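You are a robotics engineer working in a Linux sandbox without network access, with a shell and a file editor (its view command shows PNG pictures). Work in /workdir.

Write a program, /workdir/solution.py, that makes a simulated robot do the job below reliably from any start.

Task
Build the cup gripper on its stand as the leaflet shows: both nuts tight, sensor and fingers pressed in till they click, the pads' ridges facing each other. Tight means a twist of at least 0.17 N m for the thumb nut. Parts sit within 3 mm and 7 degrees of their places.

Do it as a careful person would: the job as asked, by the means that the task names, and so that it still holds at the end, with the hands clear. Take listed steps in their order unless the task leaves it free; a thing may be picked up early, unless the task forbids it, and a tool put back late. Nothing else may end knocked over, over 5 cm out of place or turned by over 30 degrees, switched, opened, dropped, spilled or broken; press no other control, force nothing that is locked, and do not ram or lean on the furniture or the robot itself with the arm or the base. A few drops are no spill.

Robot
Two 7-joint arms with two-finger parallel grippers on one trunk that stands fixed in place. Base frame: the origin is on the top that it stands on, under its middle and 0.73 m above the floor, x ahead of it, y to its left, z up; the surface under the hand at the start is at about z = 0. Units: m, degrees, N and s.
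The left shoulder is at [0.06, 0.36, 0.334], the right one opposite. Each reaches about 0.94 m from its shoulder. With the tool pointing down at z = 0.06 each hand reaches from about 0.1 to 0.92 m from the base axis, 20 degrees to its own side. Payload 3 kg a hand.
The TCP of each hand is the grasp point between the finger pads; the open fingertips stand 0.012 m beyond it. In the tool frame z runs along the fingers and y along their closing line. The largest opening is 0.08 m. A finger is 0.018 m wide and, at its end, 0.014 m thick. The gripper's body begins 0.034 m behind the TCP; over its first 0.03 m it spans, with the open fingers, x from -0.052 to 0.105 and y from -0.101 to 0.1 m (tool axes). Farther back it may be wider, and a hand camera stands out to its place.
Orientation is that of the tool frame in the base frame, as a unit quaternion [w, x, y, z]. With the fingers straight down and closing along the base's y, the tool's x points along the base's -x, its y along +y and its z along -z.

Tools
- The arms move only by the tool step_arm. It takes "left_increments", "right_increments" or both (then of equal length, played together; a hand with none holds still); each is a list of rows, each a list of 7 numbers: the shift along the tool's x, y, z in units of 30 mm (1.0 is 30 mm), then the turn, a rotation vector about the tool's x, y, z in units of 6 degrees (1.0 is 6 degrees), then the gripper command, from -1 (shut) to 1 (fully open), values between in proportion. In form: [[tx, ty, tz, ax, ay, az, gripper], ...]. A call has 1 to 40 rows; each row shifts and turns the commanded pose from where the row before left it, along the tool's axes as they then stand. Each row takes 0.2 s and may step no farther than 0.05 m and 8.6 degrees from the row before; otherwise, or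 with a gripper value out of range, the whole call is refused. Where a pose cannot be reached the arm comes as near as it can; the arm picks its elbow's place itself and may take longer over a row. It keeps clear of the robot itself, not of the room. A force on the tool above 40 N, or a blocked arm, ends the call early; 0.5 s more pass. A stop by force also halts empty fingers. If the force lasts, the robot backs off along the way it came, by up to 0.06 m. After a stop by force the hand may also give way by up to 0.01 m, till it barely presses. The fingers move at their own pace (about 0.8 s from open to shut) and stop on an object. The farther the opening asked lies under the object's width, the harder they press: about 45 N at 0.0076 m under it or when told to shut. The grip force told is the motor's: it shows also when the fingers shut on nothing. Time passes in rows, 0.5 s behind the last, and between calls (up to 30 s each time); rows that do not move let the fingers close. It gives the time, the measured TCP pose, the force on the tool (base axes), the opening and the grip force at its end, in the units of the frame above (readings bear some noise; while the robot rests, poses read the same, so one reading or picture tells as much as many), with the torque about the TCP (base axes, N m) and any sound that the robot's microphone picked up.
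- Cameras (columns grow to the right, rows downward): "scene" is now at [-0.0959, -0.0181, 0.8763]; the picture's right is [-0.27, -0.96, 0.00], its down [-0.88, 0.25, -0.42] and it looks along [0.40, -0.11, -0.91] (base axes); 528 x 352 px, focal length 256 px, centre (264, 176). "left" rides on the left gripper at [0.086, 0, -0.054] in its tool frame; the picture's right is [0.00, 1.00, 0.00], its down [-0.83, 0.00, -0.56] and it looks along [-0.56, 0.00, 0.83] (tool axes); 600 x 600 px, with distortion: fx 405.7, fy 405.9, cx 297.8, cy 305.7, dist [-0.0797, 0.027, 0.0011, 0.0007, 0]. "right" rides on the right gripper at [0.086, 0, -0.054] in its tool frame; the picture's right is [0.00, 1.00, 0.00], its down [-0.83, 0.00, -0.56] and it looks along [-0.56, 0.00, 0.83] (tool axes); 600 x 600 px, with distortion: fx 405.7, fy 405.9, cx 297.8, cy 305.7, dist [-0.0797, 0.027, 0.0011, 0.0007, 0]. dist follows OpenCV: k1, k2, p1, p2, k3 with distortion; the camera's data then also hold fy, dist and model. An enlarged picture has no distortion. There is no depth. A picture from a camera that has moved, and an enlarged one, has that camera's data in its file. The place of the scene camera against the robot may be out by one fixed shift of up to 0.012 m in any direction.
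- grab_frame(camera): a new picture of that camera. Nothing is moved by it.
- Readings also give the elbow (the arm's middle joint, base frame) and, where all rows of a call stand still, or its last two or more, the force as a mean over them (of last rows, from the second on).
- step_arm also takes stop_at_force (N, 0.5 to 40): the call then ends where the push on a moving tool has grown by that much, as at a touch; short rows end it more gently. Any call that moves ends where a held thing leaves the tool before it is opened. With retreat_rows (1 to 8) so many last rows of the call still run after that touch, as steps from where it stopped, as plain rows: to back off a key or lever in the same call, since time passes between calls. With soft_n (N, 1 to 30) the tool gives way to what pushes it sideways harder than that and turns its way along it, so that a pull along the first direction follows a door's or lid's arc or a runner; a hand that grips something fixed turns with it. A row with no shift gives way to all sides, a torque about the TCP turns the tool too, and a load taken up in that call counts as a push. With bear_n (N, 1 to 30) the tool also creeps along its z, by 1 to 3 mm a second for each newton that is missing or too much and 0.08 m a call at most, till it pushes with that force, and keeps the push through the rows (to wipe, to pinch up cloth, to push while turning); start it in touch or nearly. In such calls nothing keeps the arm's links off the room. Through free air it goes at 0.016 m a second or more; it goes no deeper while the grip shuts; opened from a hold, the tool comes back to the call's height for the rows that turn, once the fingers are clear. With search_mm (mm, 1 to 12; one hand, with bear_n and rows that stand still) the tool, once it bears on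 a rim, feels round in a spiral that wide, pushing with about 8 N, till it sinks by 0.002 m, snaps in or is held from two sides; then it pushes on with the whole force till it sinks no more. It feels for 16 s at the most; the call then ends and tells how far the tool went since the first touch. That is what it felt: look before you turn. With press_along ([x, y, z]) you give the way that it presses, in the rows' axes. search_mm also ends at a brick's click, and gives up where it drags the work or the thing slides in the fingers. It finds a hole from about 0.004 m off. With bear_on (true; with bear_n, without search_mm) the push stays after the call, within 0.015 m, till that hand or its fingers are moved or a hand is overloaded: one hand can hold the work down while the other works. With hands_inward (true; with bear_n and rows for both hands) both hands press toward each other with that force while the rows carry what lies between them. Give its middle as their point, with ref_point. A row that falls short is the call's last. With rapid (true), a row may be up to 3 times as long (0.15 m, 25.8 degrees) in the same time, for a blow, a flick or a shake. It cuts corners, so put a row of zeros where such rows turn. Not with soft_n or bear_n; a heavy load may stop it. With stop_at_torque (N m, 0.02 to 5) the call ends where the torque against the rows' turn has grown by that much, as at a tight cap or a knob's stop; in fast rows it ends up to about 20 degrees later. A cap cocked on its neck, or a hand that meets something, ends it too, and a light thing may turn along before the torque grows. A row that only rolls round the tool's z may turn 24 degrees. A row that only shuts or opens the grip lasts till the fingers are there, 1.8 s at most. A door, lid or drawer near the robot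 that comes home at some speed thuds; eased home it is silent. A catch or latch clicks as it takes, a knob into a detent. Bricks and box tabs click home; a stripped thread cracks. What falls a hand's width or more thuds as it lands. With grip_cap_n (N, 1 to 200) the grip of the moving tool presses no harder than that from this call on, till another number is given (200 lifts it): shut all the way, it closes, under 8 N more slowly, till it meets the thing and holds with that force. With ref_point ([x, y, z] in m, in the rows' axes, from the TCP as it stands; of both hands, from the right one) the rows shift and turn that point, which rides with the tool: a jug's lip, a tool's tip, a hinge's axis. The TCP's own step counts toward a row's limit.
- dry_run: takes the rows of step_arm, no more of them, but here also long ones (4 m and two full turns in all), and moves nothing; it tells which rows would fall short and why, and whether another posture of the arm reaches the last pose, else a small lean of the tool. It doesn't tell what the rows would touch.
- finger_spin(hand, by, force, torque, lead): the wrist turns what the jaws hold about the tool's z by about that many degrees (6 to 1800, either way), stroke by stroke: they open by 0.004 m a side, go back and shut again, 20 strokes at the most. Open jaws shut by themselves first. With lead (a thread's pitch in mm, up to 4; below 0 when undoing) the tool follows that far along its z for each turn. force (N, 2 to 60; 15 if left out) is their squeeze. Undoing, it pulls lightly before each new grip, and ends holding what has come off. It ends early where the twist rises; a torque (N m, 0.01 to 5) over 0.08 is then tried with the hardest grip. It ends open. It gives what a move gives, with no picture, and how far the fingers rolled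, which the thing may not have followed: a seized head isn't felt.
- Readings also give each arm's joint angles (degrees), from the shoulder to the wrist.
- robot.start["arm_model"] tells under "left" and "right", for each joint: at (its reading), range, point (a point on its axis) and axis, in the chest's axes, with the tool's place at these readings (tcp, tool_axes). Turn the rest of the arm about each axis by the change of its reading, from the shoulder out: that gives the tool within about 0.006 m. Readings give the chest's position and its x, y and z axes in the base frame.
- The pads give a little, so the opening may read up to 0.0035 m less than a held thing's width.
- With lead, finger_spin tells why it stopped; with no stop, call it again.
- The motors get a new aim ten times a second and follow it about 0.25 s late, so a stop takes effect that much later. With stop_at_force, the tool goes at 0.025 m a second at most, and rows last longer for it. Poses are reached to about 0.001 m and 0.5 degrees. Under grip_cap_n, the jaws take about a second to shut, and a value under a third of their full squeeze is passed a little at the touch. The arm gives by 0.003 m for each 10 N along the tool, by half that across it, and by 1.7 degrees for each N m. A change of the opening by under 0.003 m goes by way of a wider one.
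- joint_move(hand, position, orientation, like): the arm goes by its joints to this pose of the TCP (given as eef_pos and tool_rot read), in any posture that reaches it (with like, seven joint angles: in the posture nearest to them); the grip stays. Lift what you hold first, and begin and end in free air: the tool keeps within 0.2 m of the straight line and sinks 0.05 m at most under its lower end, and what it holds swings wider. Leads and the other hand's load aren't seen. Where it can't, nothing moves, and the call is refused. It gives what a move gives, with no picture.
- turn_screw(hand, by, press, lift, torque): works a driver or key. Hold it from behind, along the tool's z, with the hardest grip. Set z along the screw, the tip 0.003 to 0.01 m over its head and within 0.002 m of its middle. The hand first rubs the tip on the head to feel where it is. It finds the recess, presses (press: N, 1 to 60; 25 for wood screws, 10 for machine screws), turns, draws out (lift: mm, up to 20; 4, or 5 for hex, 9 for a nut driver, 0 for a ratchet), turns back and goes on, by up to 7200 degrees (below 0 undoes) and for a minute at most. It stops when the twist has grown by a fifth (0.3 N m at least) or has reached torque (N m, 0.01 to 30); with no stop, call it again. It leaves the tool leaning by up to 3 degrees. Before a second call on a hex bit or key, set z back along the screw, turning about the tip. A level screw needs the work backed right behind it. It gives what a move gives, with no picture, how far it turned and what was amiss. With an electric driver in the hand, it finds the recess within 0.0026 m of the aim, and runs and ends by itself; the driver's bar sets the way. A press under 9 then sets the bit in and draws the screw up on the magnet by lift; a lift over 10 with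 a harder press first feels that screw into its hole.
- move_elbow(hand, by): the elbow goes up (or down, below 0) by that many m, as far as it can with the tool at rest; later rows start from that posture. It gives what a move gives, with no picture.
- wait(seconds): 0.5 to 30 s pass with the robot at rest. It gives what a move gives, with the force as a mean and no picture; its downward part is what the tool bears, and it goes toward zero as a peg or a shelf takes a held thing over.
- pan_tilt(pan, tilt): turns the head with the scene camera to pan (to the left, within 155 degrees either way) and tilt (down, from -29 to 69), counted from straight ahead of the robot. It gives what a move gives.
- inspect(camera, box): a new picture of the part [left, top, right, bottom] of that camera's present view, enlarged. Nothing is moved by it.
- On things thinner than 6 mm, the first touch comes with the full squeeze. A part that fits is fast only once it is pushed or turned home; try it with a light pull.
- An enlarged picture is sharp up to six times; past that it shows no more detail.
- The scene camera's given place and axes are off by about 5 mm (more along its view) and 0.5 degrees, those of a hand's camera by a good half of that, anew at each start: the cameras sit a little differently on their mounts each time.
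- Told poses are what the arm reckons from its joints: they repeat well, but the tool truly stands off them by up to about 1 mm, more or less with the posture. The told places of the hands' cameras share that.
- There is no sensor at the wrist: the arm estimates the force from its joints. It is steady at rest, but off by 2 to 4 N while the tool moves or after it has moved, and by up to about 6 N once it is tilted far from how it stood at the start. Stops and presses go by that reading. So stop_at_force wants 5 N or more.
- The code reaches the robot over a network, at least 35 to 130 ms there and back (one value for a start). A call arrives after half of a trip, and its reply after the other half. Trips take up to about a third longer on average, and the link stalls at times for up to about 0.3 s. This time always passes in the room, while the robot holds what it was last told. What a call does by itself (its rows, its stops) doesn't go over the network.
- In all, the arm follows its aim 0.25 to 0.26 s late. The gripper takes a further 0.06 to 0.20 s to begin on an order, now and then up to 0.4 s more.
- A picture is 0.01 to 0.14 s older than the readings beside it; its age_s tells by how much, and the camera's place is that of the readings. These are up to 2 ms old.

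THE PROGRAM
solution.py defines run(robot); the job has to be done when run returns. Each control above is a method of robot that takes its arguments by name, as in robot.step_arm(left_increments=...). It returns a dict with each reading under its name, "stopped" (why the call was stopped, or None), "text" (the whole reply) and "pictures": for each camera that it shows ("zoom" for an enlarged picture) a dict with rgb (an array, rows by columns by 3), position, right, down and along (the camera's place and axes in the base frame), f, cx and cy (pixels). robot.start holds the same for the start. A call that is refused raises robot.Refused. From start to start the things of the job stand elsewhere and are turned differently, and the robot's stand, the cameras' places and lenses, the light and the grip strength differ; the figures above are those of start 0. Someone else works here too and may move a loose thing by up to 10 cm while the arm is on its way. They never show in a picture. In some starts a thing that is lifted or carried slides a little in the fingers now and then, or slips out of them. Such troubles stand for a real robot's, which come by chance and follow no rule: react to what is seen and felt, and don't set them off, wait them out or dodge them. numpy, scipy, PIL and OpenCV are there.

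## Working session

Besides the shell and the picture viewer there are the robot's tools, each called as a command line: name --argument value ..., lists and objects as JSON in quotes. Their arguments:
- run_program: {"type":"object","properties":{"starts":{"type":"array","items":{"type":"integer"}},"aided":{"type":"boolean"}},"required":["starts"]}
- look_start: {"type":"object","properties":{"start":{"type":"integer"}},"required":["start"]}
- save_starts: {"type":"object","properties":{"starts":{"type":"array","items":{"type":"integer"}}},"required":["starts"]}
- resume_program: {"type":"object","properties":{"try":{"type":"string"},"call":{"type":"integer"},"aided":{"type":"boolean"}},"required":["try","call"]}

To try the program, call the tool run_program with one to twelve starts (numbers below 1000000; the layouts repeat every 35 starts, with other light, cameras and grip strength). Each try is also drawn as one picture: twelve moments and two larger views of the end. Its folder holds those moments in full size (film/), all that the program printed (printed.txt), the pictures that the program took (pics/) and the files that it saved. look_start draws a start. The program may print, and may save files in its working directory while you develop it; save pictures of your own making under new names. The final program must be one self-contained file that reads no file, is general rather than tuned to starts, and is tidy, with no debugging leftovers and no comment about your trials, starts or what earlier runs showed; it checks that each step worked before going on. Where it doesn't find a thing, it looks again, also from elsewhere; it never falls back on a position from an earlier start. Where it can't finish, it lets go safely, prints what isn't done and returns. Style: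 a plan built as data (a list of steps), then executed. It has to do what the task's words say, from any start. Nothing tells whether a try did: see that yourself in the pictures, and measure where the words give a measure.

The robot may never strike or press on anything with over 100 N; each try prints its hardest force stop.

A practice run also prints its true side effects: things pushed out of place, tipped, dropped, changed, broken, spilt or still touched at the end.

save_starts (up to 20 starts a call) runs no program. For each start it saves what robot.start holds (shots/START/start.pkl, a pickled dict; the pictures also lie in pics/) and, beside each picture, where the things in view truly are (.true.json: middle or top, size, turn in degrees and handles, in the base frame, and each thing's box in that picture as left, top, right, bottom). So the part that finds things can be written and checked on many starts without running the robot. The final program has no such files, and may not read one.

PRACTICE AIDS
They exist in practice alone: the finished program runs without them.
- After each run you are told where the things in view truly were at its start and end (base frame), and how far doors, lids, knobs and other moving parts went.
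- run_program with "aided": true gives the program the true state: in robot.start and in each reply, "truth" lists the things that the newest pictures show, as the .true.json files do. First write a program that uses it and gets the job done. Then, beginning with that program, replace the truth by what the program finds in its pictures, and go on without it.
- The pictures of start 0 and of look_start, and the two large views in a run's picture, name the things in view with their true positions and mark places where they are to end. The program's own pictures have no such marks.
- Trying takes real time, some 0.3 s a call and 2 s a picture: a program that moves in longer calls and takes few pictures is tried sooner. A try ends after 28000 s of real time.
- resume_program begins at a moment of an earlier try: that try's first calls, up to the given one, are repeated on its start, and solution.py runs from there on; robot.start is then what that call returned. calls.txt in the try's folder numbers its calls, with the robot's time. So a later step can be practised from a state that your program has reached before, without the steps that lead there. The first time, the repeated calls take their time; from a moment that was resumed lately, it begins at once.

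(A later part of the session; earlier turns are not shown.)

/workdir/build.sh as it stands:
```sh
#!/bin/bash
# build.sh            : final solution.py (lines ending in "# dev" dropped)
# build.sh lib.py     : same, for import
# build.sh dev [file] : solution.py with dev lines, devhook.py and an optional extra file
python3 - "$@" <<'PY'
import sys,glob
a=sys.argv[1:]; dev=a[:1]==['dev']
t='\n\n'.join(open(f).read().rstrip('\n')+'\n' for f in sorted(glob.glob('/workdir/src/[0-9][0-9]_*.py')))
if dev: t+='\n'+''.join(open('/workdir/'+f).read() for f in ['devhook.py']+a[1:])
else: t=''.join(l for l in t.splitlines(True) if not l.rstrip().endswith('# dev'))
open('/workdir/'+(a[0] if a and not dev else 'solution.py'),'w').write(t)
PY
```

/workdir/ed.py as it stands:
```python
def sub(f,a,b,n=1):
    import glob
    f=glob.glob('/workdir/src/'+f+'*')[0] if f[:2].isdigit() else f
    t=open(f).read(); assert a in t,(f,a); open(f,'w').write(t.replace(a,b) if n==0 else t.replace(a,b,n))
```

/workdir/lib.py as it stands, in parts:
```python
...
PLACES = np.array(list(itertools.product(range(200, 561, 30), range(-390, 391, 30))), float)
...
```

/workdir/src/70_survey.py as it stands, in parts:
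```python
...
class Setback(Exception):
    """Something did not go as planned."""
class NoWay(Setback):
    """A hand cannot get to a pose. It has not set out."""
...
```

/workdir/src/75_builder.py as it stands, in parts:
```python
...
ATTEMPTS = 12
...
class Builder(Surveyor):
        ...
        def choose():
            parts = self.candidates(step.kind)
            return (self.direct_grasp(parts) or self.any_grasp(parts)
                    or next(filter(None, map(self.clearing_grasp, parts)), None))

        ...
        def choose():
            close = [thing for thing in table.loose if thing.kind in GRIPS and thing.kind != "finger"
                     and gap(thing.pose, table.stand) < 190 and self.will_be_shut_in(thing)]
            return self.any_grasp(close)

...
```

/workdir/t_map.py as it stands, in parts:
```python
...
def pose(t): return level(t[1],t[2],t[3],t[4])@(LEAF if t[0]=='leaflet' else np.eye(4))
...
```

View /workdir/runs/025_start0/film.png

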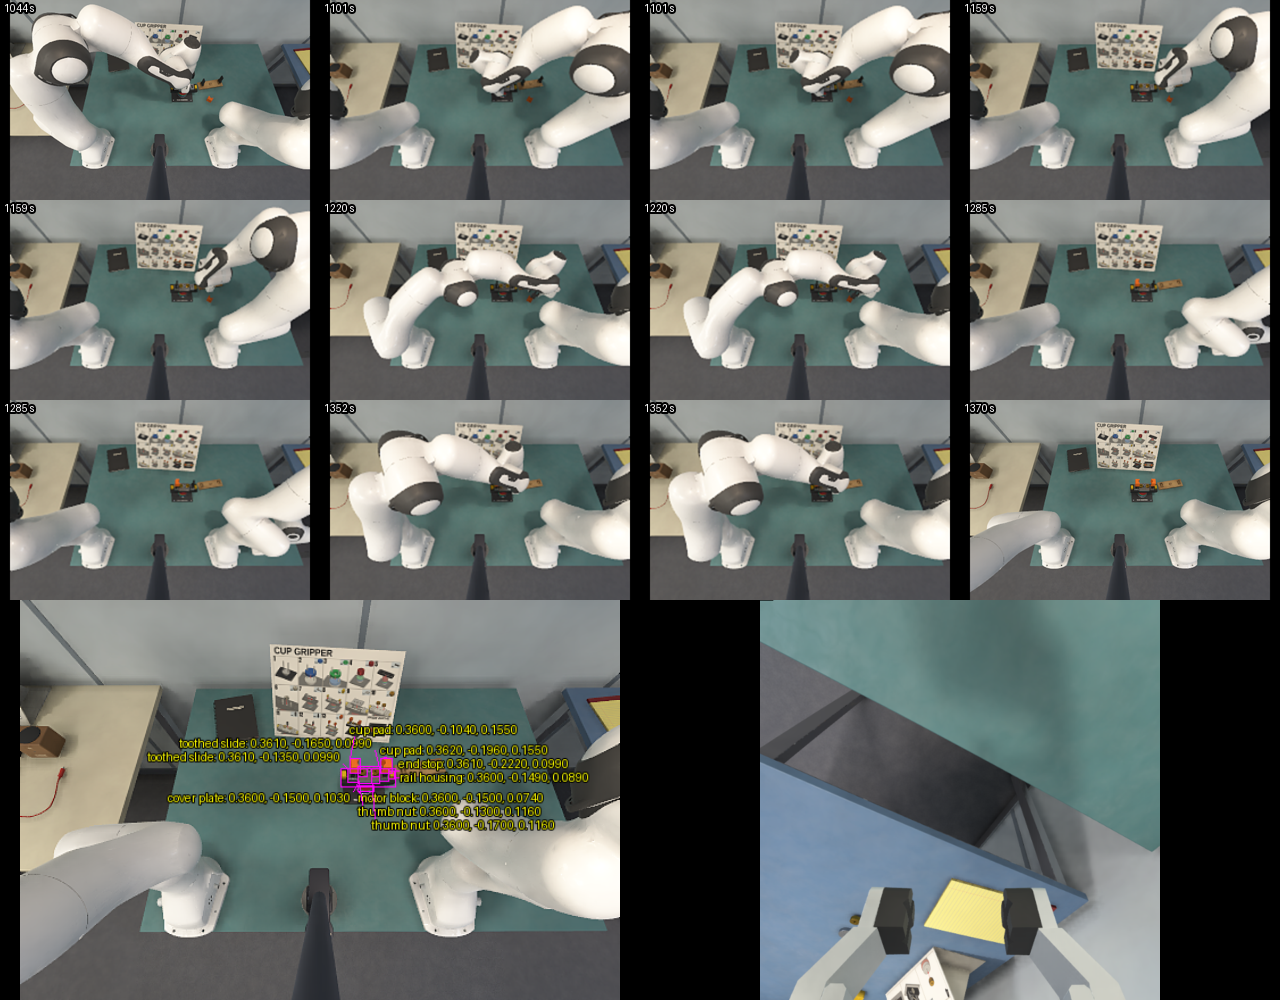

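```bash
cd /workdir && cat > /tmp/e.py <<'E'
import sys; sys.path.insert(0,'/workdir')
from ed import sub
sub('70','''class Surveyor:''','''class NoWay(Setback):
    """A hand cannot get to a pose. It has not set out."""


class Surveyor:''')
sub('70','raise Setback(f"the {arm.name} hand has no way there")','raise NoWay(f"the {arm.name} hand has no way there")')
sub('75','''        for _ in range(5):
            if grasp is None:''','''        for _ in range(ATTEMPTS):
            if grasp is None:''')
sub('75','''            except Setback:
                self.failures.append((arm, self.intent.tool))
                raise
''','''            except Setback as setback:
                self.failures.append((arm, self.intent.tool))
                if not isinstance(setback, NoWay):
                    raise
                grasp = choose()
''')
sub('75','''        costs = norm(PLACES - arm.aim[:2, 3], axis=1) - 5 * np.minimum(space, 70)
''','''        outlying = np.maximum(abs(PLACES[:, 1]) - 240, 0)
        costs = norm(PLACES - arm.aim[:2, 3], axis=1) - 5 * np.minimum(space, 70) + 1.5 * outlying
''')
E
python3 /tmp/e.py && echo "DEV.update(fast=False,keep=False)" > x.py && ./build.sh dev x.py && python3 -c "import solution" && rm -f log.txt truth.txt; tail -1 v/r0.txt | cut -c1-300
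```

```text
34 119s PUT stop(347,167)l t0 s0 | PUT stop(294,107)l t24 s0 | PUT ring(298,444)r t24 s0 | PUT rail(454,44)r t0 s0
```

run_program --starts '[2,9,12,22,5,17,33,26]' --aided true

```text
start 2: the program did not end by itself; ended at 75 s after 52 calls; force stops 0; side effects: none; picture: runs/026_start2/film.png
truly, at the start (base frame, m): adapter disc middle [0.358, 0.06, 0.006], turned -93.0 degrees; light ring middle [0.325, 0.206, 0.005], turned 107.0 degrees; motor block middle [0.315, 0.38, 0.024], turned -48.0 degrees; rail housing middle [0.448, 0.13, 0.009], turned 82.0 degrees; cover plate middle [0.474, 0.382, 0.005], turned 167.0 degrees; toothed slide middle [0.359, -0.186, 0.011], turned 28.0 degrees; cup pad middle [0.264, -0.075, 0.017], turned -1.0 degrees; toothed slide middle [0.244, -0.33, 0.011], turned 101.0 degrees; cup pad middle [0.559, -0.418, 0.017], turned -7.0 degrees; gripper finger middle [0.478, -0.305, 0.048], turned -90.0 degrees; gripper finger middle [0.477, -0.429, 0.048], turned -90.0 degrees; cup sensor middle [0.395, -0.347, 0.016], turned -116.0 degrees; leaflet middle [0.667, -0.019, 0.133], turned -85.0 degrees; parts holder middle [0.478, -0.367, 0.012], turned -90.0 degrees
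truly, at the end (base frame, m): adapter disc middle [0.358, 0.06, 0.006], turned -93.0 degrees; light ring middle [0.325, 0.206, 0.005], turned 107.0 degrees; motor block middle [0.315, 0.38, 0.024], turned -48.0 degrees; rail housing middle [0.448, 0.13, 0.009], turned 82.0 degrees; cover plate middle [0.474, 0.382, 0.005], turned 167.0 degrees; pinion middle [0.268, 0.077, 0.005], turned 84.0 degrees; toothed slide middle [0.359, -0.186, 0.011], turned 28.0 degrees; end stop middle [0.334, 0.288, 0.011], turned -120.0 degrees; cup pad middle [0.264, -0.075, 0.017], turned -1.0 degrees; toothed slide middle [0.244, -0.33, 0.011], turned 101.0 degrees; end stop middle [0.136, 0.211, 0.011], turned -1.0 degrees; cup pad middle [0.559, -0.418, 0.017], turned -7.0 degrees; thumb nut middle [0.251, -0.25, 0.008], turned 99.0 degrees; gripper finger middle [0.478, -0.305, 0.048], turned -90.0 degrees; gripper finger middle [0.477, -0.429, 0.048], turned -90.0 degrees

start 9: the program did not end by itself; ended at 89 s after 58 calls; force stops 0; side effects: none; picture: runs/026_start9/film.png
truly, at the start (base frame, m): adapter disc middle [0.191, 0.258, 0.006], turned -157.0 degrees; light ring middle [0.445, 0.05, 0.005], turned -141.0 degrees; motor block middle [0.338, 0.409, 0.024], turned 87.0 degrees; rail housing middle [0.406, 0.207, 0.009], turned 165.0 degrees; cover plate middle [0.243, 0.151, 0.005], turned -105.0 degrees; toothed slide middle [0.244, -0.332, 0.011], turned 31.0 degrees; end stop middle [0.485, 0.452, 0.011], turned 144.0 degrees; cup pad middle [0.116, -0.079, 0.017], turned -52.0 degrees; toothed slide middle [0.323, -0.087, 0.011], turned 71.0 degrees; end stop middle [0.416, 0.332, 0.011], turned 0.0 degrees; cup pad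 middle [0.248, -0.089, 0.017], turned -24.0 degrees; thumb nut middle [0.418, -0.395, 0.008], turned 165.0 degrees; gripper finger middle [0.486, -0.149, 0.048], turned -90.0 degrees; thumb nut middle [0.434, -0.031, 0.008], turned 179.0 degrees; gripper finger middle [0.486, -0.273, 0.048], turned -90.0 degrees; leaflet middle [0.66, -0.038, 0.133], turned -81.0 degrees
truly, at the end (base frame, m): adapter disc middle [0.191, 0.258, 0.006], turned -157.0 degrees; light ring middle [0.445, 0.05, 0.005], turned -141.0 degrees; motor block middle [0.338, 0.409, 0.024], turned 87.0 degrees; rail housing middle [0.406, 0.207, 0.009], turned 165.0 degrees; cover plate middle [0.243, 0.151, 0.005], turned -105.0 degrees; toothed slide middle [0.244, -0.332, 0.011], turned 31.0 degrees; end stop middle [0.485, 0.452, 0.011], turned 144.0 degrees; cup pad middle [0.116, -0.079, 0.017], turned -52.0 degrees; toothed slide middle [0.323, -0.087, 0.011], turned 71.0 degrees; end stop middle [0.416, 0.332, 0.011], turned 0.0 degrees; cup pad middle [0.248, -0.089, 0.017], turned -24.0 degrees; thumb nut middle [0.418, -0.395, 0.008], turned 165.0 degrees; gripper finger middle [0.486, -0.149, 0.048], turned -90.0 degrees; thumb nut middle [0.434, -0.031, 0.008], turned 179.0 degrees; gripper finger middle [0.486, -0.273, 0.048], turned -90.0 degrees; cup sensor middle [0.428, -0.238, 0.007], turned -101.0 degrees

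start 12: the program did not end by itself; ended at 73 s after 49 calls; force stops 0; side effects: none; picture: runs/026_start12/film.png
truly, at the start (base frame, m): adapter disc middle [0.573, 0.055, 0.006], turned 3.0 degrees; light ring middle [0.417, -0.038, 0.005], turned 36.0 degrees; motor block middle [0.129, 0.079, 0.024], turned 145.0 degrees; rail housing middle [0.215, 0.253, 0.009], turned -109.0 degrees; cover plate middle [0.198, -0.088, 0.005], turned -9.0 degrees; pinion middle [0.479, 0.08, 0.005], turned 119.0 degrees; toothed slide middle [0.251, -0.557, 0.011], turned -134.0 degrees; end stop middle [0.507, -0.207, 0.011], turned -46.0 degrees; cup pad middle [0.198, -0.219, 0.017], turned -20.0 degrees; toothed slide middle [0.406, -0.259, 0.011], turned 47.0 degrees; cup pad middle [0.301, -0.421, 0.017], turned -80.0 degrees; thumb nut middle [0.288, -0.2, 0.008], turned -164.0 degrees; gripper finger middle [0.422, -0.363, 0.048], turned -59.0 degrees; thumb nut middle [0.316, -0.312, 0.008], turned -173.0 degrees; gripper finger middle [0.485, -0.469, 0.048], turned -59.0 degrees; leaflet middle [0.695, -0.227, 0.133], turned -91.0 degrees
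truly, at the end (base frame, m): adapter disc middle [0.573, 0.055, 0.006], turned 3.0 degrees; light ring middle [0.417, -0.038, 0.005], turned 36.0 degrees; motor block middle [0.129, 0.079, 0.024], turned 145.0 degrees; rail housing middle [0.215, 0.253, 0.009], turned -109.0 degrees; cover plate middle [0.198, -0.088, 0.005], turned -9.0 degrees; pinion middle [0.479, 0.08, 0.005], turned 119.0 degrees; end stop middle [0.507, -0.207, 0.011], turned -46.0 degrees; cup pad middle [0.198, -0.219, 0.017], turned -20.0 degrees; toothed slide middle [0.406, -0.259, 0.011], turned 47.0 degrees; cup pad middle [0.301, -0.421, 0.017], turned -80.0 degrees; thumb nut middle [0.288, -0.2, 0.008], turned -164.0 degrees; gripper finger middle [0.422, -0.363, 0.048], turned -59.0 degrees; thumb nut middle [0.316, -0.312, 0.008], turned -173.0 degrees; gripper finger middle [0.485, -0.469, 0.048], turned -59.0 degrees; notebook middle [0.66, 0.32, 0.007], turned -78.0 degrees

start 22: the program did not end by itself; ended at 102 s after 57 calls; force stops 0; side effects: none; picture: runs/026_start22/film.png
truly, at the start (base frame, m): adapter disc middle [0.136, 0.028, 0.006], turned -165.0 degrees; light ring middle [0.081, 0.138, 0.005], turned 95.0 degrees; motor block middle [0.254, 0.294, 0.024], turned -91.0 degrees; rail housing middle [0.384, 0.245, 0.009], turned -71.0 degrees; cover plate middle [0.379, 0.465, 0.005], turned 164.0 degrees; pinion middle [0.478, 0.256, 0.005], turned -163.0 degrees; toothed slide middle [0.263, 0.139, 0.011], turned 151.0 degrees; end stop middle [0.436, 0.376, 0.011], turned -75.0 degrees; cup pad middle [0.247, -0.124, 0.017], turned -128.0 degrees; toothed slide middle [0.304, -0.323, 0.011], turned 99.0 degrees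; end stop middle [0.622, 0.262, 0.011], turned 49.0 degrees; cup pad middle [0.268, 0.004, 0.017], turned -39.0 degrees; thumb nut middle [0.519, -0.308, 0.008], turned 21.0 degrees; gripper finger middle [0.354, -0.099, 0.048], turned -71.0 degrees; thumb nut middle [0.272, 0.056, 0.008], turned 105.0 degrees; gripper finger middle [0.394, -0.217, 0.048], turned -71.0 degrees
truly, at the end (base frame, m): adapter disc middle [0.136, 0.028, 0.006], turned -165.0 degrees; light ring middle [0.081, 0.138, 0.005], turned 95.0 degrees; motor block middle [0.254, 0.294, 0.024], turned -91.0 degrees; rail housing middle [0.384, 0.245, 0.009], turned -71.0 degrees; cover plate middle [0.379, 0.465, 0.005], turned 164.0 degrees; pinion middle [0.478, 0.256, 0.005], turned -163.0 degrees; toothed slide middle [0.263, 0.139, 0.011], turned 151.0 degrees; end stop middle [0.436, 0.376, 0.011], turned -75.0 degrees; cup pad middle [0.247, -0.124, 0.017], turned -128.0 degrees; toothed slide middle [0.304, -0.323, 0.011], turned 99.0 degrees; end stop middle [0.622, 0.262, 0.011], turned 49.0 degrees; cup pad middle [0.268, 0.004, 0.017], turned -39.0 degrees; thumb nut middle [0.519, -0.308, 0.008], turned 21.0 degrees; gripper finger middle [0.354, -0.099, 0.048], turned -71.0 degrees; thumb nut middle [0.272, 0.056, 0.008], turned 105.0 degrees; gripper finger middle [0.394, -0.217, 0.048], turned -71.0 degrees

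start 5: the program ran to its end; ended at 1575 s after 910 calls; force stops 1, the hardest at 40 N; side effects: grip nut is still touched; picture: runs/026_start5/film.png
truly, at the start (base frame, m): adapter disc middle [0.494, 0.351, 0.006], turned -41.0 degrees; light ring middle [0.211, 0.285, 0.005], turned -7.0 degrees; motor block middle [0.407, 0.484, 0.024], turned -3.0 degrees; rail housing middle [0.336, 0.335, 0.009], turned 67.0 degrees; cover plate middle [0.53, 0.457, 0.005], turned -17.0 degrees; pinion middle [0.441, 0.181, 0.005], turned 36.0 degrees; toothed slide middle [0.413, -0.261, 0.011], turned 166.0 degrees; end stop middle [0.509, 0.526, 0.011], turned -103.0 degrees; cup pad middle [0.323, -0.12, 0.017], turned -150.0 degrees; toothed slide middle [0.159, -0.145, 0.011], turned 146.0 degrees; cup pad middle [0.229, 0.105, 0.017], turned -49.0 degrees; thumb nut middle [0.253, 0.182, 0.008], turned 176.0 degrees; gripper finger middle [0.503, -0.003, 0.048], turned -126.0 degrees; thumb nut middle [0.427, 0.106, 0.008], turned 1.0 degrees; gripper finger middle [0.43, -0.104, 0.048], turned -126.0 degrees; cup sensor middle [0.53, -0.266, 0.016], turned 98.0 degrees
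truly, at the end (base frame, m): adapter disc middle [0.36, 0.151, 0.034], turned -90.0 degrees; motor block middle [0.36, 0.15, 0.074], turned -90.0 degrees; rail housing middle [0.36, 0.149, 0.089], turned -90.0 degrees; cover plate middle [0.361, 0.15, 0.103], turned -90.0 degrees; pinion middle [0.36, 0.15, 0.093], turned -67.0 degrees; toothed slide middle [0.36, 0.166, 0.099], turned 90.0 degrees; end stop middle [0.36, 0.077, 0.099], turned -89.0 degrees; cup pad middle [0.323, -0.12, 0.017], turned -150.0 degrees; toothed slide middle [0.36, 0.134, 0.099], turned -89.0 degrees; end stop middle [0.36, 0.222, 0.099], turned 90.0 degrees; cup pad middle [0.229, 0.105, 0.017], turned -49.0 degrees; thumb nut middle [0.279, -0.723, 0.38], turned 121.0 degrees; gripper finger middle [0.503, -0.003, 0.048], turned -126.0 degrees; thumb nut middle [0.36, 0.13, 0.116], turned 138.0 degrees; gripper finger middle [0.43, -0.104, 0.048], turned -126.0 degrees
thumb nuts: the nut does not get tight
thumb nuts: the nut slipped out
thumb nuts: the nut met something above its seat
thumb nuts: the nut met something above its seat
thumb nuts: the nut met something above its seat
thumb nuts: the nut met something above its seat
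thumb nuts: the nut met something above its seat
thumb nuts: the nut met something above its seat
thumb nuts: the nut met something above its seat
thumb nuts: no place was found for the nut
thumb nuts: no place was found for the nut
thumb nuts: no place was found for the nut
Stopped at thumb nuts: it did not work after many attempts. Not done: thumb nuts, checking the first nut, cup sensor, fingers, cup pads.
letting go: no place was found for the nut

start 17: the program did not end by itself; ended at 157 s after 86 calls; force stops 0; side effects: none; picture: runs/026_start17/film.png
truly, at the start (base frame, m): adapter disc middle [0.237, 0.307, 0.006], turned -167.0 degrees; light ring middle [0.266, 0.199, 0.005], turned -95.0 degrees; motor block middle [0.304, 0.016, 0.024], turned 140.0 degrees; rail housing middle [0.39, 0.327, 0.009], turned -147.0 degrees; cover plate middle [0.512, -0.053, 0.005], turned -112.0 degrees; toothed slide middle [0.132, 0.015, 0.011], turned -97.0 degrees; end stop middle [0.423, -0.112, 0.011], turned -4.0 degrees; cup pad middle [0.255, -0.315, 0.017], turned 160.0 degrees; toothed slide middle [0.131, -0.193, 0.011], turned -70.0 degrees; cup pad middle [0.55, -0.507, 0.017], turned 149.0 degrees; thumb nut middle [0.329, -0.245, 0.008], turned -155.0 degrees; gripper finger middle [0.483, -0.322, 0.048], turned -118.0 degrees; thumb nut middle [0.314, -0.388, 0.008], turned 14.0 degrees; gripper finger middle [0.424, -0.431, 0.048], turned -118.0 degrees; cup sensor middle [0.524, -0.059, 0.026], turned -91.0 degrees; leaflet middle [0.676, -0.098, 0.133], turned -89.0 degrees
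truly, at the end (base frame, m): adapter disc middle [0.237, 0.307, 0.006], turned -167.0 degrees; light ring middle [0.266, 0.199, 0.005], turned -95.0 degrees; motor block middle [0.304, 0.016, 0.024], turned 140.0 degrees; rail housing middle [0.39, 0.327, 0.009], turned -147.0 degrees; cover plate middle [0.512, -0.053, 0.005], turned -112.0 degrees; pinion middle [0.15, 0.153, 0.005], turned 174.0 degrees; toothed slide middle [0.132, 0.015, 0.011], turned -97.0 degrees; end stop middle [0.423, -0.112, 0.011], turned -4.0 degrees; cup pad middle [0.255, -0.315, 0.017], turned 160.0 degrees; toothed slide middle [0.131, -0.193, 0.011], turned -70.0 degrees; end stop middle [0.318, 0.111, 0.011], turned -77.0 degrees; cup pad middle [0.55, -0.507, 0.017], turned 149.0 degrees; thumb nut middle [0.329, -0.245, 0.008], turned -155.0 degrees; gripper finger middle [0.483, -0.322, 0.048], turned -118.0 degrees; thumb nut middle [0.314, -0.388, 0.008], turned 14.0 degrees; gripper finger middle [0.424, -0.431, 0.048], turned -118.0 degrees

start 33: the program did not end by itself; ended at 192 s after 95 calls; force stops 0; side effects: none; picture: runs/026_start33/film.png
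truly, at the start (base frame, m): adapter disc middle [0.222, 0.148, 0.006], turned 96.0 degrees; light ring middle [0.335, 0.487, 0.005], turned 65.0 degrees; motor block middle [0.217, 0.366, 0.024], turned -10.0 degrees; rail housing middle [0.346, 0.325, 0.009], turned 110.0 degrees; cover plate middle [0.453, 0.37, 0.005], turned 87.0 degrees; pinion middle [0.519, 0.484, 0.005], turned 36.0 degrees; toothed slide middle [0.255, -0.261, 0.011], turned -16.0 degrees; end stop middle [0.468, 0.247, 0.011], turned -57.0 degrees; cup pad middle [0.535, -0.185, 0.017], turned 104.0 degrees; toothed slide middle [0.583, -0.095, 0.011], turned 141.0 degrees; end stop middle [0.46, 0.438, 0.011], turned 129.0 degrees; cup pad middle [0.32, -0.04, 0.017], turned -34.0 degrees; thumb nut middle [0.51, 0.108, 0.008], turned -26.0 degrees; gripper finger middle [0.403, -0.057, 0.048], turned -84.0 degrees; thumb nut middle [0.36, 0.051, 0.008], turned -17.0 degrees; gripper finger middle [0.417, -0.18, 0.048], turned -84.0 degrees
truly, at the end (base frame, m): adapter disc middle [0.222, 0.148, 0.006], turned 96.0 degrees; light ring middle [0.335, 0.487, 0.005], turned 65.0 degrees; motor block middle [0.217, 0.366, 0.024], turned -10.0 degrees; rail housing middle [0.346, 0.325, 0.009], turned 110.0 degrees; cover plate middle [0.453, 0.37, 0.005], turned 87.0 degrees; pinion middle [0.519, 0.484, 0.005], turned 36.0 degrees; toothed slide middle [0.255, -0.261, 0.011], turned -16.0 degrees; end stop middle [0.468, 0.247, 0.011], turned -57.0 degrees; cup pad middle [0.535, -0.185, 0.017], turned 104.0 degrees; toothed slide middle [0.583, -0.095, 0.011], turned 141.0 degrees; end stop middle [0.46, 0.438, 0.011], turned 129.0 degrees; cup pad middle [0.32, -0.04, 0.017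], turned -34.0 degrees; thumb nut middle [0.51, 0.108, 0.008], turned -26.0 degrees; gripper finger middle [0.403, -0.057, 0.048], turned -84.0 degrees; thumb nut middle [0.36, 0.051, 0.008], turned -17.0 degrees; gripper finger middle [0.417, -0.18, 0.048], turned -84.0 degrees

start 26: the program ran to its end; ended at 3144 s after 2135 calls; force stops 0; side effects: none; picture: runs/026_start26/film.png
truly, at the start (base frame, m): adapter disc middle [0.396, 0.393, 0.006], turned -136.0 degrees; light ring middle [0.453, 0.268, 0.005], turned 164.0 degrees; motor block middle [0.2, 0.236, 0.024], turned 55.0 degrees; rail housing middle [0.355, 0.167, 0.009], turned -105.0 degrees; cover plate middle [0.045, 0.097, 0.005], turned -25.0 degrees; toothed slide middle [0.362, -0.105, 0.011], turned -16.0 degrees; cup pad middle [0.197, -0.349, 0.017], turned -27.0 degrees; toothed slide middle [0.194, -0.033, 0.011], turned -83.0 degrees; end stop middle [0.53, 0.314, 0.011], turned 116.0 degrees; cup pad middle [0.405, 0.027, 0.017], turned 23.0 degrees; gripper finger middle [0.346, -0.192, 0.048], turned -80.0 degrees; gripper finger middle [0.368, -0.314, 0.048], turned -80.0 degrees; cup sensor middle [0.489, -0.246, 0.016], turned -133.0 degrees; parts holder middle [0.357, -0.253, 0.012], turned -80.0 degrees; leaflet middle [0.627, 0.017, 0.133], turned -94.0 degrees; notebook middle [0.61, 0.47, 0.007], turned -78.0 degrees
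truly, at the end (base frame, m): light ring middle [0.311, 0.0, 0.045], turned 90.0 degrees; rail housing middle [0.31, 0.0, 0.089], turned -90.0 degrees; cover plate middle [0.31, 0.0, 0.103], turned 90.0 degrees; toothed slide middle [0.311, 0.015, 0.099], turned 90.0 degrees; cup pad middle [0.197, -0.349, 0.017], turned -27.0 degrees; toothed slide middle [0.31, -0.014, 0.099], turned -91.0 degrees; end stop middle [0.31, -0.073, 0.099], turned 90.0 degrees; cup pad middle [0.405, 0.027, 0.017], turned 23.0 degrees; gripper finger middle [0.346, -0.192, 0.048], turned -80.0 degrees; gripper finger middle [0.368, -0.314, 0.048], turned -80.0 degrees
adapter disc: the disc met something above its seat
toothed slides: the slide is not between the fingers
end stops: the fingers met something on the way to the stop
end stops: the fingers met something on the way to the stop
thumb nuts: the nut does not get tight
thumb nuts: the nut slipped out
thumb nuts: no nut is to be seen
thumb nuts: no nut is to be seen
thumb nuts: no nut is to be seen
thumb nuts: no nut is to be seen
thumb nuts: no nut is to be seen
thumb nuts: no nut is to be seen
thumb nuts: no nut is to be seen
thumb nuts: no nut is to be seen
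Stopped at thumb nuts: it did not work after many attempts. Not done: thumb nuts, checking the first nut, cup sensor, fingers, cup pads.
```

```bash
cd /workdir; free -m; cat /sys/fs/cgroup/memory.max /sys/fs/cgroup/memory.peak 2>/dev/null; cat /sys/fs/cgroup/memory.events 2>/dev/null; for s in 2 9 12 22 17 33; do echo "--- $s"; tail -n 2 runs/026_start$s/printed.txt | cut -c1-200; tail -n 2 runs/026_start$s/log.txt | cut -c1-150; tail -n 2 runs/026_start$s/calls.txt | cut -c1-150; done; ps aux --sort=-rss | head -5 | cut -c1-150; df -h /workdir | tail -1
```

```text
               total        used        free      shared  buff/cache   available
Mem:            3984         349        3329          13         531        3635
Swap:              0           0           0
--- 2
  68    # o013_round_
  73    # err left 84 [ 1.6  0.1 -0.3] [2.4 1.3 0.3]
51 74.5 s wait
52 74.8 s inspect
--- 9
  73    # o017_round_
  88    # err left 305 [ 1.2   0.07 -0.5 ] [-1.5 -0.8  0.3]
57 88.4 s step_arm
58 88.9 s dry_run
--- 12
  68    # o012_round_
  68    # o013_round_
48 70.1 s inspect
49 72.5 s dry_run
--- 22
  84    # o016_round_
  84    # o017_round_
56 98.6 s dry_run
57 102.1 s step_arm
--- 17
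 149    # o024_round_
 149    # o025_round_
85 153.9 s inspect
86 156.8 s inspect
--- 33
 182    # o028_round_
 190    # err right 302 [-2.3 -0.3 -0.1] [ 0.2  2.8 -1. ]
94 191.5 s wait
95 191.7 s inspect
USER       PID %CPU %MEM    VSZ   RSS TTY      STAT START   TIME COMMAND
root         1  0.3  0.3  65624 13896 ?        S<Ll Dec23   1:37 /process_api --firecracker-init --addr 0.0.0.0:2024 --max-ws-buffer-size 32768 --bloc
agent    10562  0.0  0.1   7112  4204 ?        R    02:04   0:00 ps aux --sort=-rss
agent    10564  0.0  0.0   7696  3352 ?        S    02:04   0:00 cut -c1-150
/dev/vda        252G  4.0G   78G   5% /
```

```bash
cd /workdir && grep -v '  # ' runs/026_start5/log.txt | grep -v "  load\|   miss\|entered" | cut -c1-175 | head -150
```

```text
   9    EXTRA grab_frame {'taken': ''}
  46 cal left 5 [ 2.34  0.5   1.66 -0.14 -0.13 -0.06  2.76  0.06 -0.12 -0.01 -0.01 -0.  ] 4.4
 151 cal right 5 [-0.03  0.57  2.5  -0.23 -0.12 -0.04  2.17  1.91 -0.04  0.    0.01 -0.03] 4.4
 245 leaflet [680.94 159.89] [ 1.63 -0.45 -1.93  0.    0.04  0.  ]
 245 found slide(380,-253,-14|0.63) holder(466,-53,54|0.67) motor(406,484,-179|0.78) pad(320,-121,28|0.59) rail(335,335,67|0.53) sensor(529,-264,0|0.84) pad(231,102,129|0.74) 
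 245 == checkpoint room call 103
 245 grasp right nut(426,106,0|0.54) [426 106 17 yaw 180 tilt 0] 0 36.0 13
 319   took 0.8 12 [ 0.36  0.18  0.3  -0.  ] shut [ 0.22 -0.68  0.  ] w 21.3 held [-0.19  0.05  1.06  0.11 -0.23  0.23] bias [ 0.12 -0.01  0.05 -0.    0.02  0.  ] 0.96
 323   put nut(260,-30,0|1.00)
 334    stop right stopped in row 7 (right hand): the force on the tool changed by as much as was asked; the commanded pose now l [-0.13  0.18 -1.25 -0.11 -0.08 -0.11]
 338 == checkpoint disc call 132
 338 grasp left disc(492,351,138|0.59) [492 351 14 yaw 33 tilt 0] 0 72.0 4
 379   took 0.86 12 [ 0.14  0.11  0.6  -0.05] shut [-0.55  0.    0.05] w 57.4 held [ 0.14  0.39  0.35 -0.16 -0.04  0.12] bias [-0.04 -0.09 -0.13  0.1   0.02 -0.04] 0.98
 382   fitting [ 0.  0. 28.  0.] 39.0 86
 392   aim stand [360.31 150.07  -0.18  90.01] base [ 0.   -0.01 -0.03]
 399   lowered [ 0.13  0.14 39.81] [-2.   1.2 -1.2]
 400 == checkpoint lowered call 164
 405   seat [ 0.43  0.14 -0.05 -0.25  0.07 -0.11] 0.97 stand [-0.13  0.04 -0.25  0.01 -0.01  0.02]
 405 == checkpoint ring call 169
 405 grasp right ring(210,284,172|0.72) [211 285 17 yaw 37 tilt 24] 0 72.0 35
 414    dry right hand would fall short: row 40 (row 40: the arm would meet the other arm; short by 0.009 m and 0.0 degrees; no clear posture reaches the last pose from here; 
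 414    dry right hand would fall short: row 40 (row 40: the arm would meet the other arm; short by 0.026 m and 0.0 degrees; no clear posture reaches the last pose from here; 
 414    dry right hand would fall short: row 40 (row 40: the arm would meet the other arm; short by 0.009 m and 0.0 degrees; no clear posture reaches the last pose from here; 
 414    dry right hand would fall short: row 40 (row 40: the arm would meet the other arm; short by 0.011 m and 0.0 degrees; no clear posture reaches the last pose from here; 
 414    dry right hand would fall short: row 39 (row 39: the arm would meet the other arm; short by 0.023 m and 0.0 degrees; no clear posture reaches the last pose from here; 
 414    dry right hand would fall short: row 40 (row 40: the arm would meet the other arm; short by 0.036 m and 0.0 degrees; no clear posture reaches the last pose from here; 
 414 grasp right ring(210,284,172|0.72) [211 284 17 yaw 142 tilt -22] 0 72.0 33
 446   took 0.92 12 [-0.38  0.12  0.36 -0.02] shut [-0.56 -1.19  0.3 ] w 57.0 held [ 0.14  0.    0.27  0.2  -0.13  0.62] bias [-0.25  0.17  0.14  0.18 -0.03  0.01] 0.96
 450   put ring(470,330,83|1.00)
 469 == checkpoint ring call 206
 469 grasp right ring(470,330,83|1.00) [469 329 15 yaw 8 tilt -12] 0 72.0 17
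 489   took 0.9 12 [-0.09  0.22  0.4  -0.05] shut [ 0.43 -0.03  0.49] w 57.0 held [-0.1   0.5   0.17  0.44 -0.05  0.76] bias [-0.01  0.    0.04 -0.14  0.02  0.07] 0.93
 492   fitting [  0.   0.  40. 180.] 27.0 67
 505   aim stand [360.   149.74  -0.02  89.96] base [ 0.   -0.11 -0.04]
 512   lowered [-0.04  0.36 27.17] [ 0.3 -0.8 -0.2]
 513 == checkpoint lowered call 235
 519   seat [ 0.7   0.01 -0.24  0.12 -0.08 -0.87] 0.94 stand [ 0.23 -0.12 -0.19 -0.02  0.02  0.03]
 519 == checkpoint motor call 240
 519 grasp left motor(407,486,176|0.66) [407 486 31 yaw 56 tilt 0] 0 72.0 11
 550   took 0.98 12 [-0.1  -0.04  0.56  0.03] shut [ 0.26  0.17 -0.01] w 57.8 held [ 0.02 -0.14  0.05 -0.14 -0.22 -0.11] bias [ 0.02  0.04 -0.05 -0.02  0.03  0.  ] 0.97
 553   fitting [  0.   0.  50. 180.] 0.0 8
 562   aim stand [360.33 149.9   -0.04  90.09] base [0.03 0.06 0.01]
 569   lowered [ 0.18 -0.15  0.17] [-0.9  1.5 -4. ]
 571 == checkpoint lowered call 271
 576   seat [-0.14  0.16 -0.16  0.04 -0.05  0.12] 0.94 stand [-0.23  0.04 -0.25 -0.    0.01  0.09]
 576 == checkpoint rail call 276
 576 grasp right rail(335,335,67|0.53) [335 335 15 yaw -112 tilt 0] 0 66.0 3
 624   took 0.66 12 [-0.03 -0.01  0.05  0.  ] shut [-0.16 -0.76 -0.11] w 51.7 held [-0.36 -0.01  0.33  0.13  0.19  0.25] bias [ 0.09 -0.02  0.15  0.22  0.01  0.05] 0.54
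 627   fitting [  0.   0.  80. 180.] 0.0 0
 640   aim stand [359.85 150.37  -0.01  90.  ] base [-0.   -0.03 -0.02]
 646   lowered [ 0.64 -0.27  0.57] [-1.1 -0.9 -1.6]
 647 == checkpoint lowered call 308
 653   seat [ 0.03  0.07 -1.2   0.03  0.02 -0.11] 0.5 stand [-0.23 -0.22 -0.1  -0.   -0.01  0.03]
 653 == checkpoint pinion call 313
 653 grasp right pinion(441,180,12|0.42) [442 180 18 yaw -167 tilt -12] 0 30.0 17
 675   took 1.19 12 [-0.43 -0.06 -0.54 -0.18] shut [ 0.01  0.35 -0.45] w 14.8 held [-0.78  0.26 -0.68 -0.05  0.34 -0.28] bias [ 0.25 -0.01  0.03 -0.02  0.06  0.07] 0.79
 678   fitting [  0.   0.  88. 180.] 6.0 25
 688   aim stand [360.25 150.19  -0.1   90.06] base [-0.23 -0.29  0.  ]
 691   lowered [ 0.4  -0.09  6.8 ] [-1.1 -1.7  0.1]
 693 == checkpoint lowered call 340
 698   seat [-0.3  -0.26  0.76  0.02  0.02 -0.  ] 0.71 stand [-0.48  0.06 -0.18  0.02 -0.03 -0.12]
 698 == checkpoint slide call 345
 698 grasp right slide(380,-253,-14|0.63) [380 -253 24 yaw 165 tilt 0] 0 52.0 16
 715   took 0.78 12 [-0.07  0.12 -0.21  0.19] shut [ 0.04 -0.08 -0.26] w 38.0 held [-0.56 -0.08 -0.51 -0.28  0.43  0.18] bias [ 0.11 -0.02  0.08 -0.08 -0.29  0.08] 0.68
 718   fitting [ 50.   0.  88. 180.] 0.0 1
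 728   aim stand [360.13 149.84  -0.09  89.94] base [0.13 0.14 0.06]
 734   lowered [-0.01  0.83  0.68] [-0.8 -0.4 -0.7]
 735 == checkpoint lowered call 374
 741   seat [-0.25  0.22  0.73 -0.    0.12 -0.53] 0.59 stand [-0.08  0.05 -0.03  0.01  0.01  0.07]
 741 == checkpoint slide call 379
 741 grasp left slide(130,-125,-33|0.57) [130 -125 24 yaw 146 tilt 0] 0 52.0 3
 777   took 0.76 12 [-0.09 -0.1  -0.07 -0.03] shut [-0.   -0.35  0.07] w 38.0 held [-0.48 -0.29 -0.14 -0.14  0.08 -0.02] bias [-0.02 -0.    0.06 -0.01  0.16 -0.01] 0.78
 781   fitting [-50.   0.  88.   0.] 0.0 3
 792   aim stand [360.07 149.69  -0.33  90.29] base [-0.06  0.24  0.11]
 798   lowered [-0.43  0.27  0.3 ] [-0.9  2.8 -0.3]
 799 == checkpoint lowered call 412
 805   seat [ 0.3   0.03  0.74 -0.04  0.25  0.29] 0.71 stand [-0.1   0.02 -0.14 -0.04 -0.04 -0.06]
 805 == checkpoint stop call 417
 805 grasp left stop(509,525,78|0.67) [509 525 24 yaw -101 tilt 0] 0 34.0 3
 822   took 0.84 12 [-0.12 -0.03 -0.3   0.04] shut [-0.08  0.47 -0.88] w 19.4 held [-0.46  0.01  0.11 -0.02  0.16 -1.23] bias [ 0.12  0.05  0.06  0.09 -0.05  0.06] 0.78
 825   fitting [-72.   0.  88.   0.] 0.0 0
 837   aim stand [359.95 149.77  -0.19  90.24] base [-0.15  0.2  -0.  ]
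 843   lowered [-0.18  0.14  0.86] [-0.1  1.8 -0.6]
 844 == checkpoint lowered call 446
 850   seat [-0.32 -0.05  0.45  0.04 -0.04  0.43] 0.75 stand [0.01 0.26 0.08 0.03 0.   0.07]
 850 == checkpoint stop call 451
 850 grasp left stop(195,455,-2|0.75) [196 455 20 yaw -2 tilt 36] 0 34.0 58
 868   took 0.96 12 [-0.03  0.06 -0.36 -0.09] shut [ 0.1  -0.05  0.37] w 19.8 held [-0.32 -0.15 -0.25  0.02  0.    0.25] bias [ 0.2  -0.03 -0.03 -0.03 -0.62 -0.04] 0.85
 872   put stop(260,330,27|1.00)
 887 == checkpoint stop call 479
 887 grasp right stop(260,330,27|1.00) [260 330 26 yaw -152 tilt -12] 0 34.0 16
 892    dry right hand would fall short: row 40 (row 40: the arm would meet the other arm; short by 0.021 m and 0.0 degrees; another posture of the arm reaches the last pose)
 892    dry right hand would fall short: row 40 (row 40: the arm would meet the other arm; short by 0.012 m and 0.0 degrees; another posture of the arm reaches the last pose)
 892    dry right hand would fall short: row 40 (row 40: the arm would meet the other arm; short by 0.011 m and 0.0 degrees; another posture of the arm reaches the last pose)
 925   took 0.93 12 [-0.24  0.05 -0.28 -0.08] shut [ 0.55 -0.5  -0.64] w 19.4 held [-0.72  0.05  0.    0.18  0.4  -0.3 ] bias [ 0.12 -0.02  0.04 -0.07 -0.03 -0.03] 0.82
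 928   fitting [ 72.   0.  88. 180.] 0.0 12
 943   aim stand [360.29 149.84   0.01  90.02] base [0.35 0.03 0.05]
 949   lowered [-0.13 -0.54  0.56] [-0.2 -2.4  0.2]
 950 == checkpoint lowered call 515
 956   seat [ 0.31  0.24  0.01 -0.01  0.04  0.25] 0.86 stand [-0.34  0.16  0.01 -0.01 -0.02 -0.02]
 956 == checkpoint cover call 520
 956 grasp left cover(530,457,-16|0.52) [530 457 14 yaw -16 tilt 0] 0 66.0 3
 983   took 0.96 12 [ 0.05 -0.01  0.14  0.  ] shut [ 0.07 -0.63  0.36] w 51.7 held [ 0.5  -0.03  0.39  0.1   0.13 -0.07] bias [-0.14  0.01 -0.05  0.05  0.25  0.  ] 0.97
 986   fitting [ 0.  0. 99.  0.] 0.0 8
 996   aim stand [360.01 149.91   0.01  90.07] base [ 0.1  -0.04 -0.  ]
1001   lowered [ 0.58 -0.61  1.02] [-0.8  2.  -1.8]
1003 == checkpoint lowered call 550
1008   seat [ 0.56 -0.54 -0.01  0.05  0.08  0.21] 0.92 stand [-0.3  -0.12 -0.22  0.02 -0.04  0.06]
1008 == checkpoint nut call 555
1008 grasp left nut(260,-30,0|1.00) [260 -30 17 yaw -89 tilt 0] 0 36.0 3
1031   took 0.91 12 [ 0.27  0.33  0.34 -0.  ] shut [ 0.16  0.22 -0.  ] w 22.0 held [ 0.12  0.36  0.2  -0.   -0.16 -0.26] bias [ 0.01 -0.16  0.02 -1.06 -0.01  0.  ] 0.92
1034   fitting [-20.   0. 109. -90.] 0.0 8
1043   aim stand [360.14 149.6    0.02  90.19] base [ 0.25 -0.23 -0.07]
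1046    stop left stopped in row 5 (left hand): the force on the tool changed by as much as was asked; the commanded pose now li [ 0.47 -0.26 -3.76  0.04  0.13 -0.29]
1046   lowered [-0.26  0.45  4.76] [-1.3  2.9  0. ]
1047 == checkpoint lowered call 582
1163   twist 0.13 [-0.02 -0.04  0.09  0.15  0.17  0.36  0.28  0.14 -0.1   0.24]
1179   twist 0.12 [ 0.15  0.15  0.05  0.21  0.1   0.03  0.24  0.03 -0.03  0.32]
1195   twist 0.11 [ 0.28  0.09 -0.01  0.27  0.06 -0.03  0.3   0.16 -0.14  0.11]
1211   twist 0.09 [ 0.2  -0.01 -0.12  0.26  0.15 -0.14  0.32  0.13  0.03  0.11]
1228   twist 0.1 [ 0.07  0.04 -0.16  0.31  0.12  0.08  0.21  0.27 -0.04  0.13]
1244   twist 0.08 [ 0.21  0.12 -0.16  0.07  0.17  0.    0.15  0.14  0.02  0.07]
1260   twist 0.12 [ 0.15  0.13 -0.1   0.4   0.12  0.01  0.17  0.27  0.02  0.06]
1276   twist 0.11 [ 0.29  0.08 -0.08  0.3   0.13  0.1   0.1   0.19  0.03 -0.03]
1293   twist 0.09 [ 0.27  0.09  0.04  0.18  0.15 -0.08  0.03  0.23  0.06 -0.08]
1309   twist 0.15 [0.28 0.17 0.06 0.28 0.12 0.03 0.06 0.36 0.13 0.  ]
1326   twist 0.13 [ 0.29  0.17 -0.07  0.12  0.33  0.16  0.01  0.23  0.1  -0.07]
1342   twist 0.11 [ 0.3   0.16  0.02  0.13  0.2   0.08 -0.04  0.22  0.18 -0.15]
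1342 SETBACK the nut does not get tight
1344    stop left stopped in row 4 (left hand): the held thing left the tool; the commanded pose is now the measured one [ 0.98  0.63 12.   -0.29 -0.21  0.02]
1344 == checkpoint nut call 796
1344   fitting [-20.   0. 109. -90.] 0.0 8
1347 SETBACK the nut slipped out
1349 == checkpoint nut call 799
1349 grasp right nut(253,183,0|0.61) [253 183 17 yaw -14 tilt 0] 0 36.0 4
1381   took 0.8 12 [-0.22 -0.11  0.69 -0.  ] shut [-0.11 -0.19  0.  ] w 22.0 held [-0.15 -0.13  0.07 -0.08  0.24  0.17] bias [ 0.02 -0.03  0.18 -0.31 -0.98 -0.  ] 0.86
1385   fitting [-20.   0. 109.  15.] 0.0 5
1395    stop right stopped in row 3 (right hand): the force on the tool changed by as much as was asked; the commanded pose now l [ 0.18  0.13 -5.02  0.15 -0.07 -0.01]
1395 SETBACK the nut met something above its seat
1397 == checkpoint nut call 824
1397   fitting [-20.   0. 109.  15.] 0.0 5
1404    stop right stopped in row 3 (right hand): the force on the tool changed by as much as was asked; the commanded pose now l [-0.42  0.22 -4.91 -0.03  0.16  0.14]
1404 SETBACK the nut met something above its seat
1406 == checkpoint nut call 832
1406   fitting [-20.   0. 109.  15.] 0.0 5
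1413    stop right stopped in row 3 (right hand): the force on the tool changed by as much as was asked; the commanded pose now l [ 0.08 -1.1  -4.78  0.17  0.01  0.06]
1413 SETBACK the nut met something above its seat
1415 == checkpoint nut call 840
1415   fitting [-20.   0. 109.  15.] 0.0 5
1422    stop right stopped in row 3 (right hand): the force on the tool changed by as much as was asked; the commanded pose now l [-0.37  0.69 -4.46 -0.02 -0.06 -0.  ]
```

```bash
cd /workdir && sed -n 590,594p runs/026_start5/calls.txt | cut -c1-200; for r in 020 021 022 023; do echo "-- $r"; grep -a "twist" runs/${r}_start0/log.txt | cut -c1-140 | head -14; done; echo "-- 26"; grep "twist" runs/026_start26/log.txt | cut -c1-140; grep -n "nut" runs/026_start5/truth.txt | tail -12; ls runs/026_start5 | grep -v "^o[0-9]\|^state"
```

```text
590 1060.7 s step_arm
591 1062.7 s step_arm
592 1064.3 s step_arm
593 1066.3 s step_arm
594 1067.4 s step_arm
-- 020
-- 021
-- 022
 740   twist 0.31 [ 0.2  -0.05  0.17  0.21  0.39  0.16  0.53  0.56  0.52  0.41]
 754   twist 0.29 [-0.09  0.62  0.38 -0.06  0.51  0.38  0.15  0.23  0.42  0.36]
 890   twist 0.3 [0.13 0.07 0.12 0.28 0.53 0.19 0.23 0.43 0.59 0.42]
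 903   twist 0.34 [0.15 0.28 0.34 0.24 0.22 0.43 0.46 0.15 0.64 0.45]
 926   twist 0.33 [-0.07  0.8   0.21  0.22  0.44  0.52  0.26  0.22  0.57  0.12]
 940   twist 0.33 [-0.02  0.53  0.54  0.35  0.17  0.57  0.29 -0.03  0.51  0.41]
 960   twist 0.3 [0.42 0.21 0.49 0.11 0.18 0.56 0.25 0.03 0.38 0.4 ]
 973   twist 0.28 [0.13 0.11 0.52 0.22 0.09 0.66 0.3  0.16 0.17 0.48]
 993   twist 0.32 [0.08 0.4  0.55 0.36 0.13 0.46 0.34 0.05 0.58 0.3 ]
1007   twist 0.28 [ 0.25  0.29  0.38  0.21 -0.06  0.38  0.3   0.11  0.62  0.3 ]
1026   twist 0.3 [0.26 0.27 0.21 0.42 0.22 0.42 0.17 0.21 0.27 0.53]
1040   twist 0.28 [-0.04  0.06  0.76  0.26 -0.02  0.26  0.47  0.34  0.16  0.55]
-- 023
-- 26
1447   twist 0.08 [ 0.03  0.07  0.04 -0.01  0.09  0.13  0.33  0.19  0.08 -0.1 ]
1463   twist 0.07 [ 0.26  0.12 -0.02  0.22  0.19 -0.06  0.06  0.17  0.02 -0.24]
1479   twist 0.12 [ 0.37  0.36  0.    0.    0.22  0.08 -0.27  0.23  0.17  0.01]
1495   twist -0.01 [ 0.11 -0.01  0.02  0.05  0.13 -0.01 -0.19  0.12 -0.17 -0.18]
1511   twist 0.05 [ 0.1   0.32 -0.2   0.09  0.1   0.08 -0.23  0.36 -0.03 -0.07]
1527   twist 0.02 [-0.04 -0.05  0.06 -0.32  0.22  0.07  0.03  0.33  0.02 -0.17]
1542   twist 0.05 [ 0.13 -0.01 -0.07 -0.06  0.31  0.05 -0.1   0.12  0.16 -0.03]
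1558   twist 0.02 [-0.13  0.16 -0.1   0.02  0.18  0.04  0.08  0.19  0.   -0.26]
1574   twist 0.01 [-0.22  0.14  0.16 -0.21  0.17 -0.08  0.01  0.29 -0.09 -0.05]
1590   twist 0.06 [-0.19  0.26  0.25  0.04  0.16  0.07 -0.18  0.02  0.19 -0.01]
1606   twist 0.1 [-0.17  0.28  0.15 -0.09  0.33  0.12  0.11  0.03  0.17  0.02]
1622   twist 0.08 [-0.22  0.21  0.22  0.    0.16  0.11  0.06  0.03  0.12  0.07]
1846   twist 0.21 [0.   0.13 0.16 0.21 0.14 0.52 0.45 0.31 0.1  0.1 ]
1861   twist 0.12 [ 0.17  0.23  0.25  0.1   0.21 -0.04  0.07  0.08  0.    0.1 ]
1878   twist 0.1 [ 0.16  0.08  0.14  0.11  0.11 -0.1   0.29  0.11  0.    0.11]
1893   twist 0.05 [ 0.09  0.23 -0.01  0.14  0.06 -0.08  0.33 -0.11 -0.14  0.02]
1909   twist 0.18 [ 0.37  0.1   0.09  0.4   0.25  0.09  0.26  0.19 -0.08  0.12]
1925   twist 0.19 [ 0.44  0.18 -0.1   0.33  0.21 -0.05  0.28  0.26  0.08  0.31]
129:1385 thumb nut [253. 183.  84.] 175.0 0
130:1391 thumb nut [414. 130. 153.] -80.0 1
131:1395 thumb nut [360. 130. 132.] -79.0 0
132:1397 thumb nut [359. 130. 172.] -79.0 0
133:1429 thumb nut [360. 130. 139.] -80.0 0
134:1434 thumb nut [305. 130. 152.] -80.0 1
135:1439 thumb nut [359. 131. 132.] -80.0 0
136:1482 thumb nut [414. 130. 155.] -89.0 1
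137:1509 thumb nut [364. 124. 133.] -89.0 1
138:1526 thumb nut [359. 123. 177.] -89.0 1
139:1541 thumb nut [359. 121. 217.] -89.0 1
140:1575 thumb nut [ 279. -723.  380.] 121.0 3
calls.txt
film
film.png
log.txt
pics
printed.txt
solution.py
truth.txt
```

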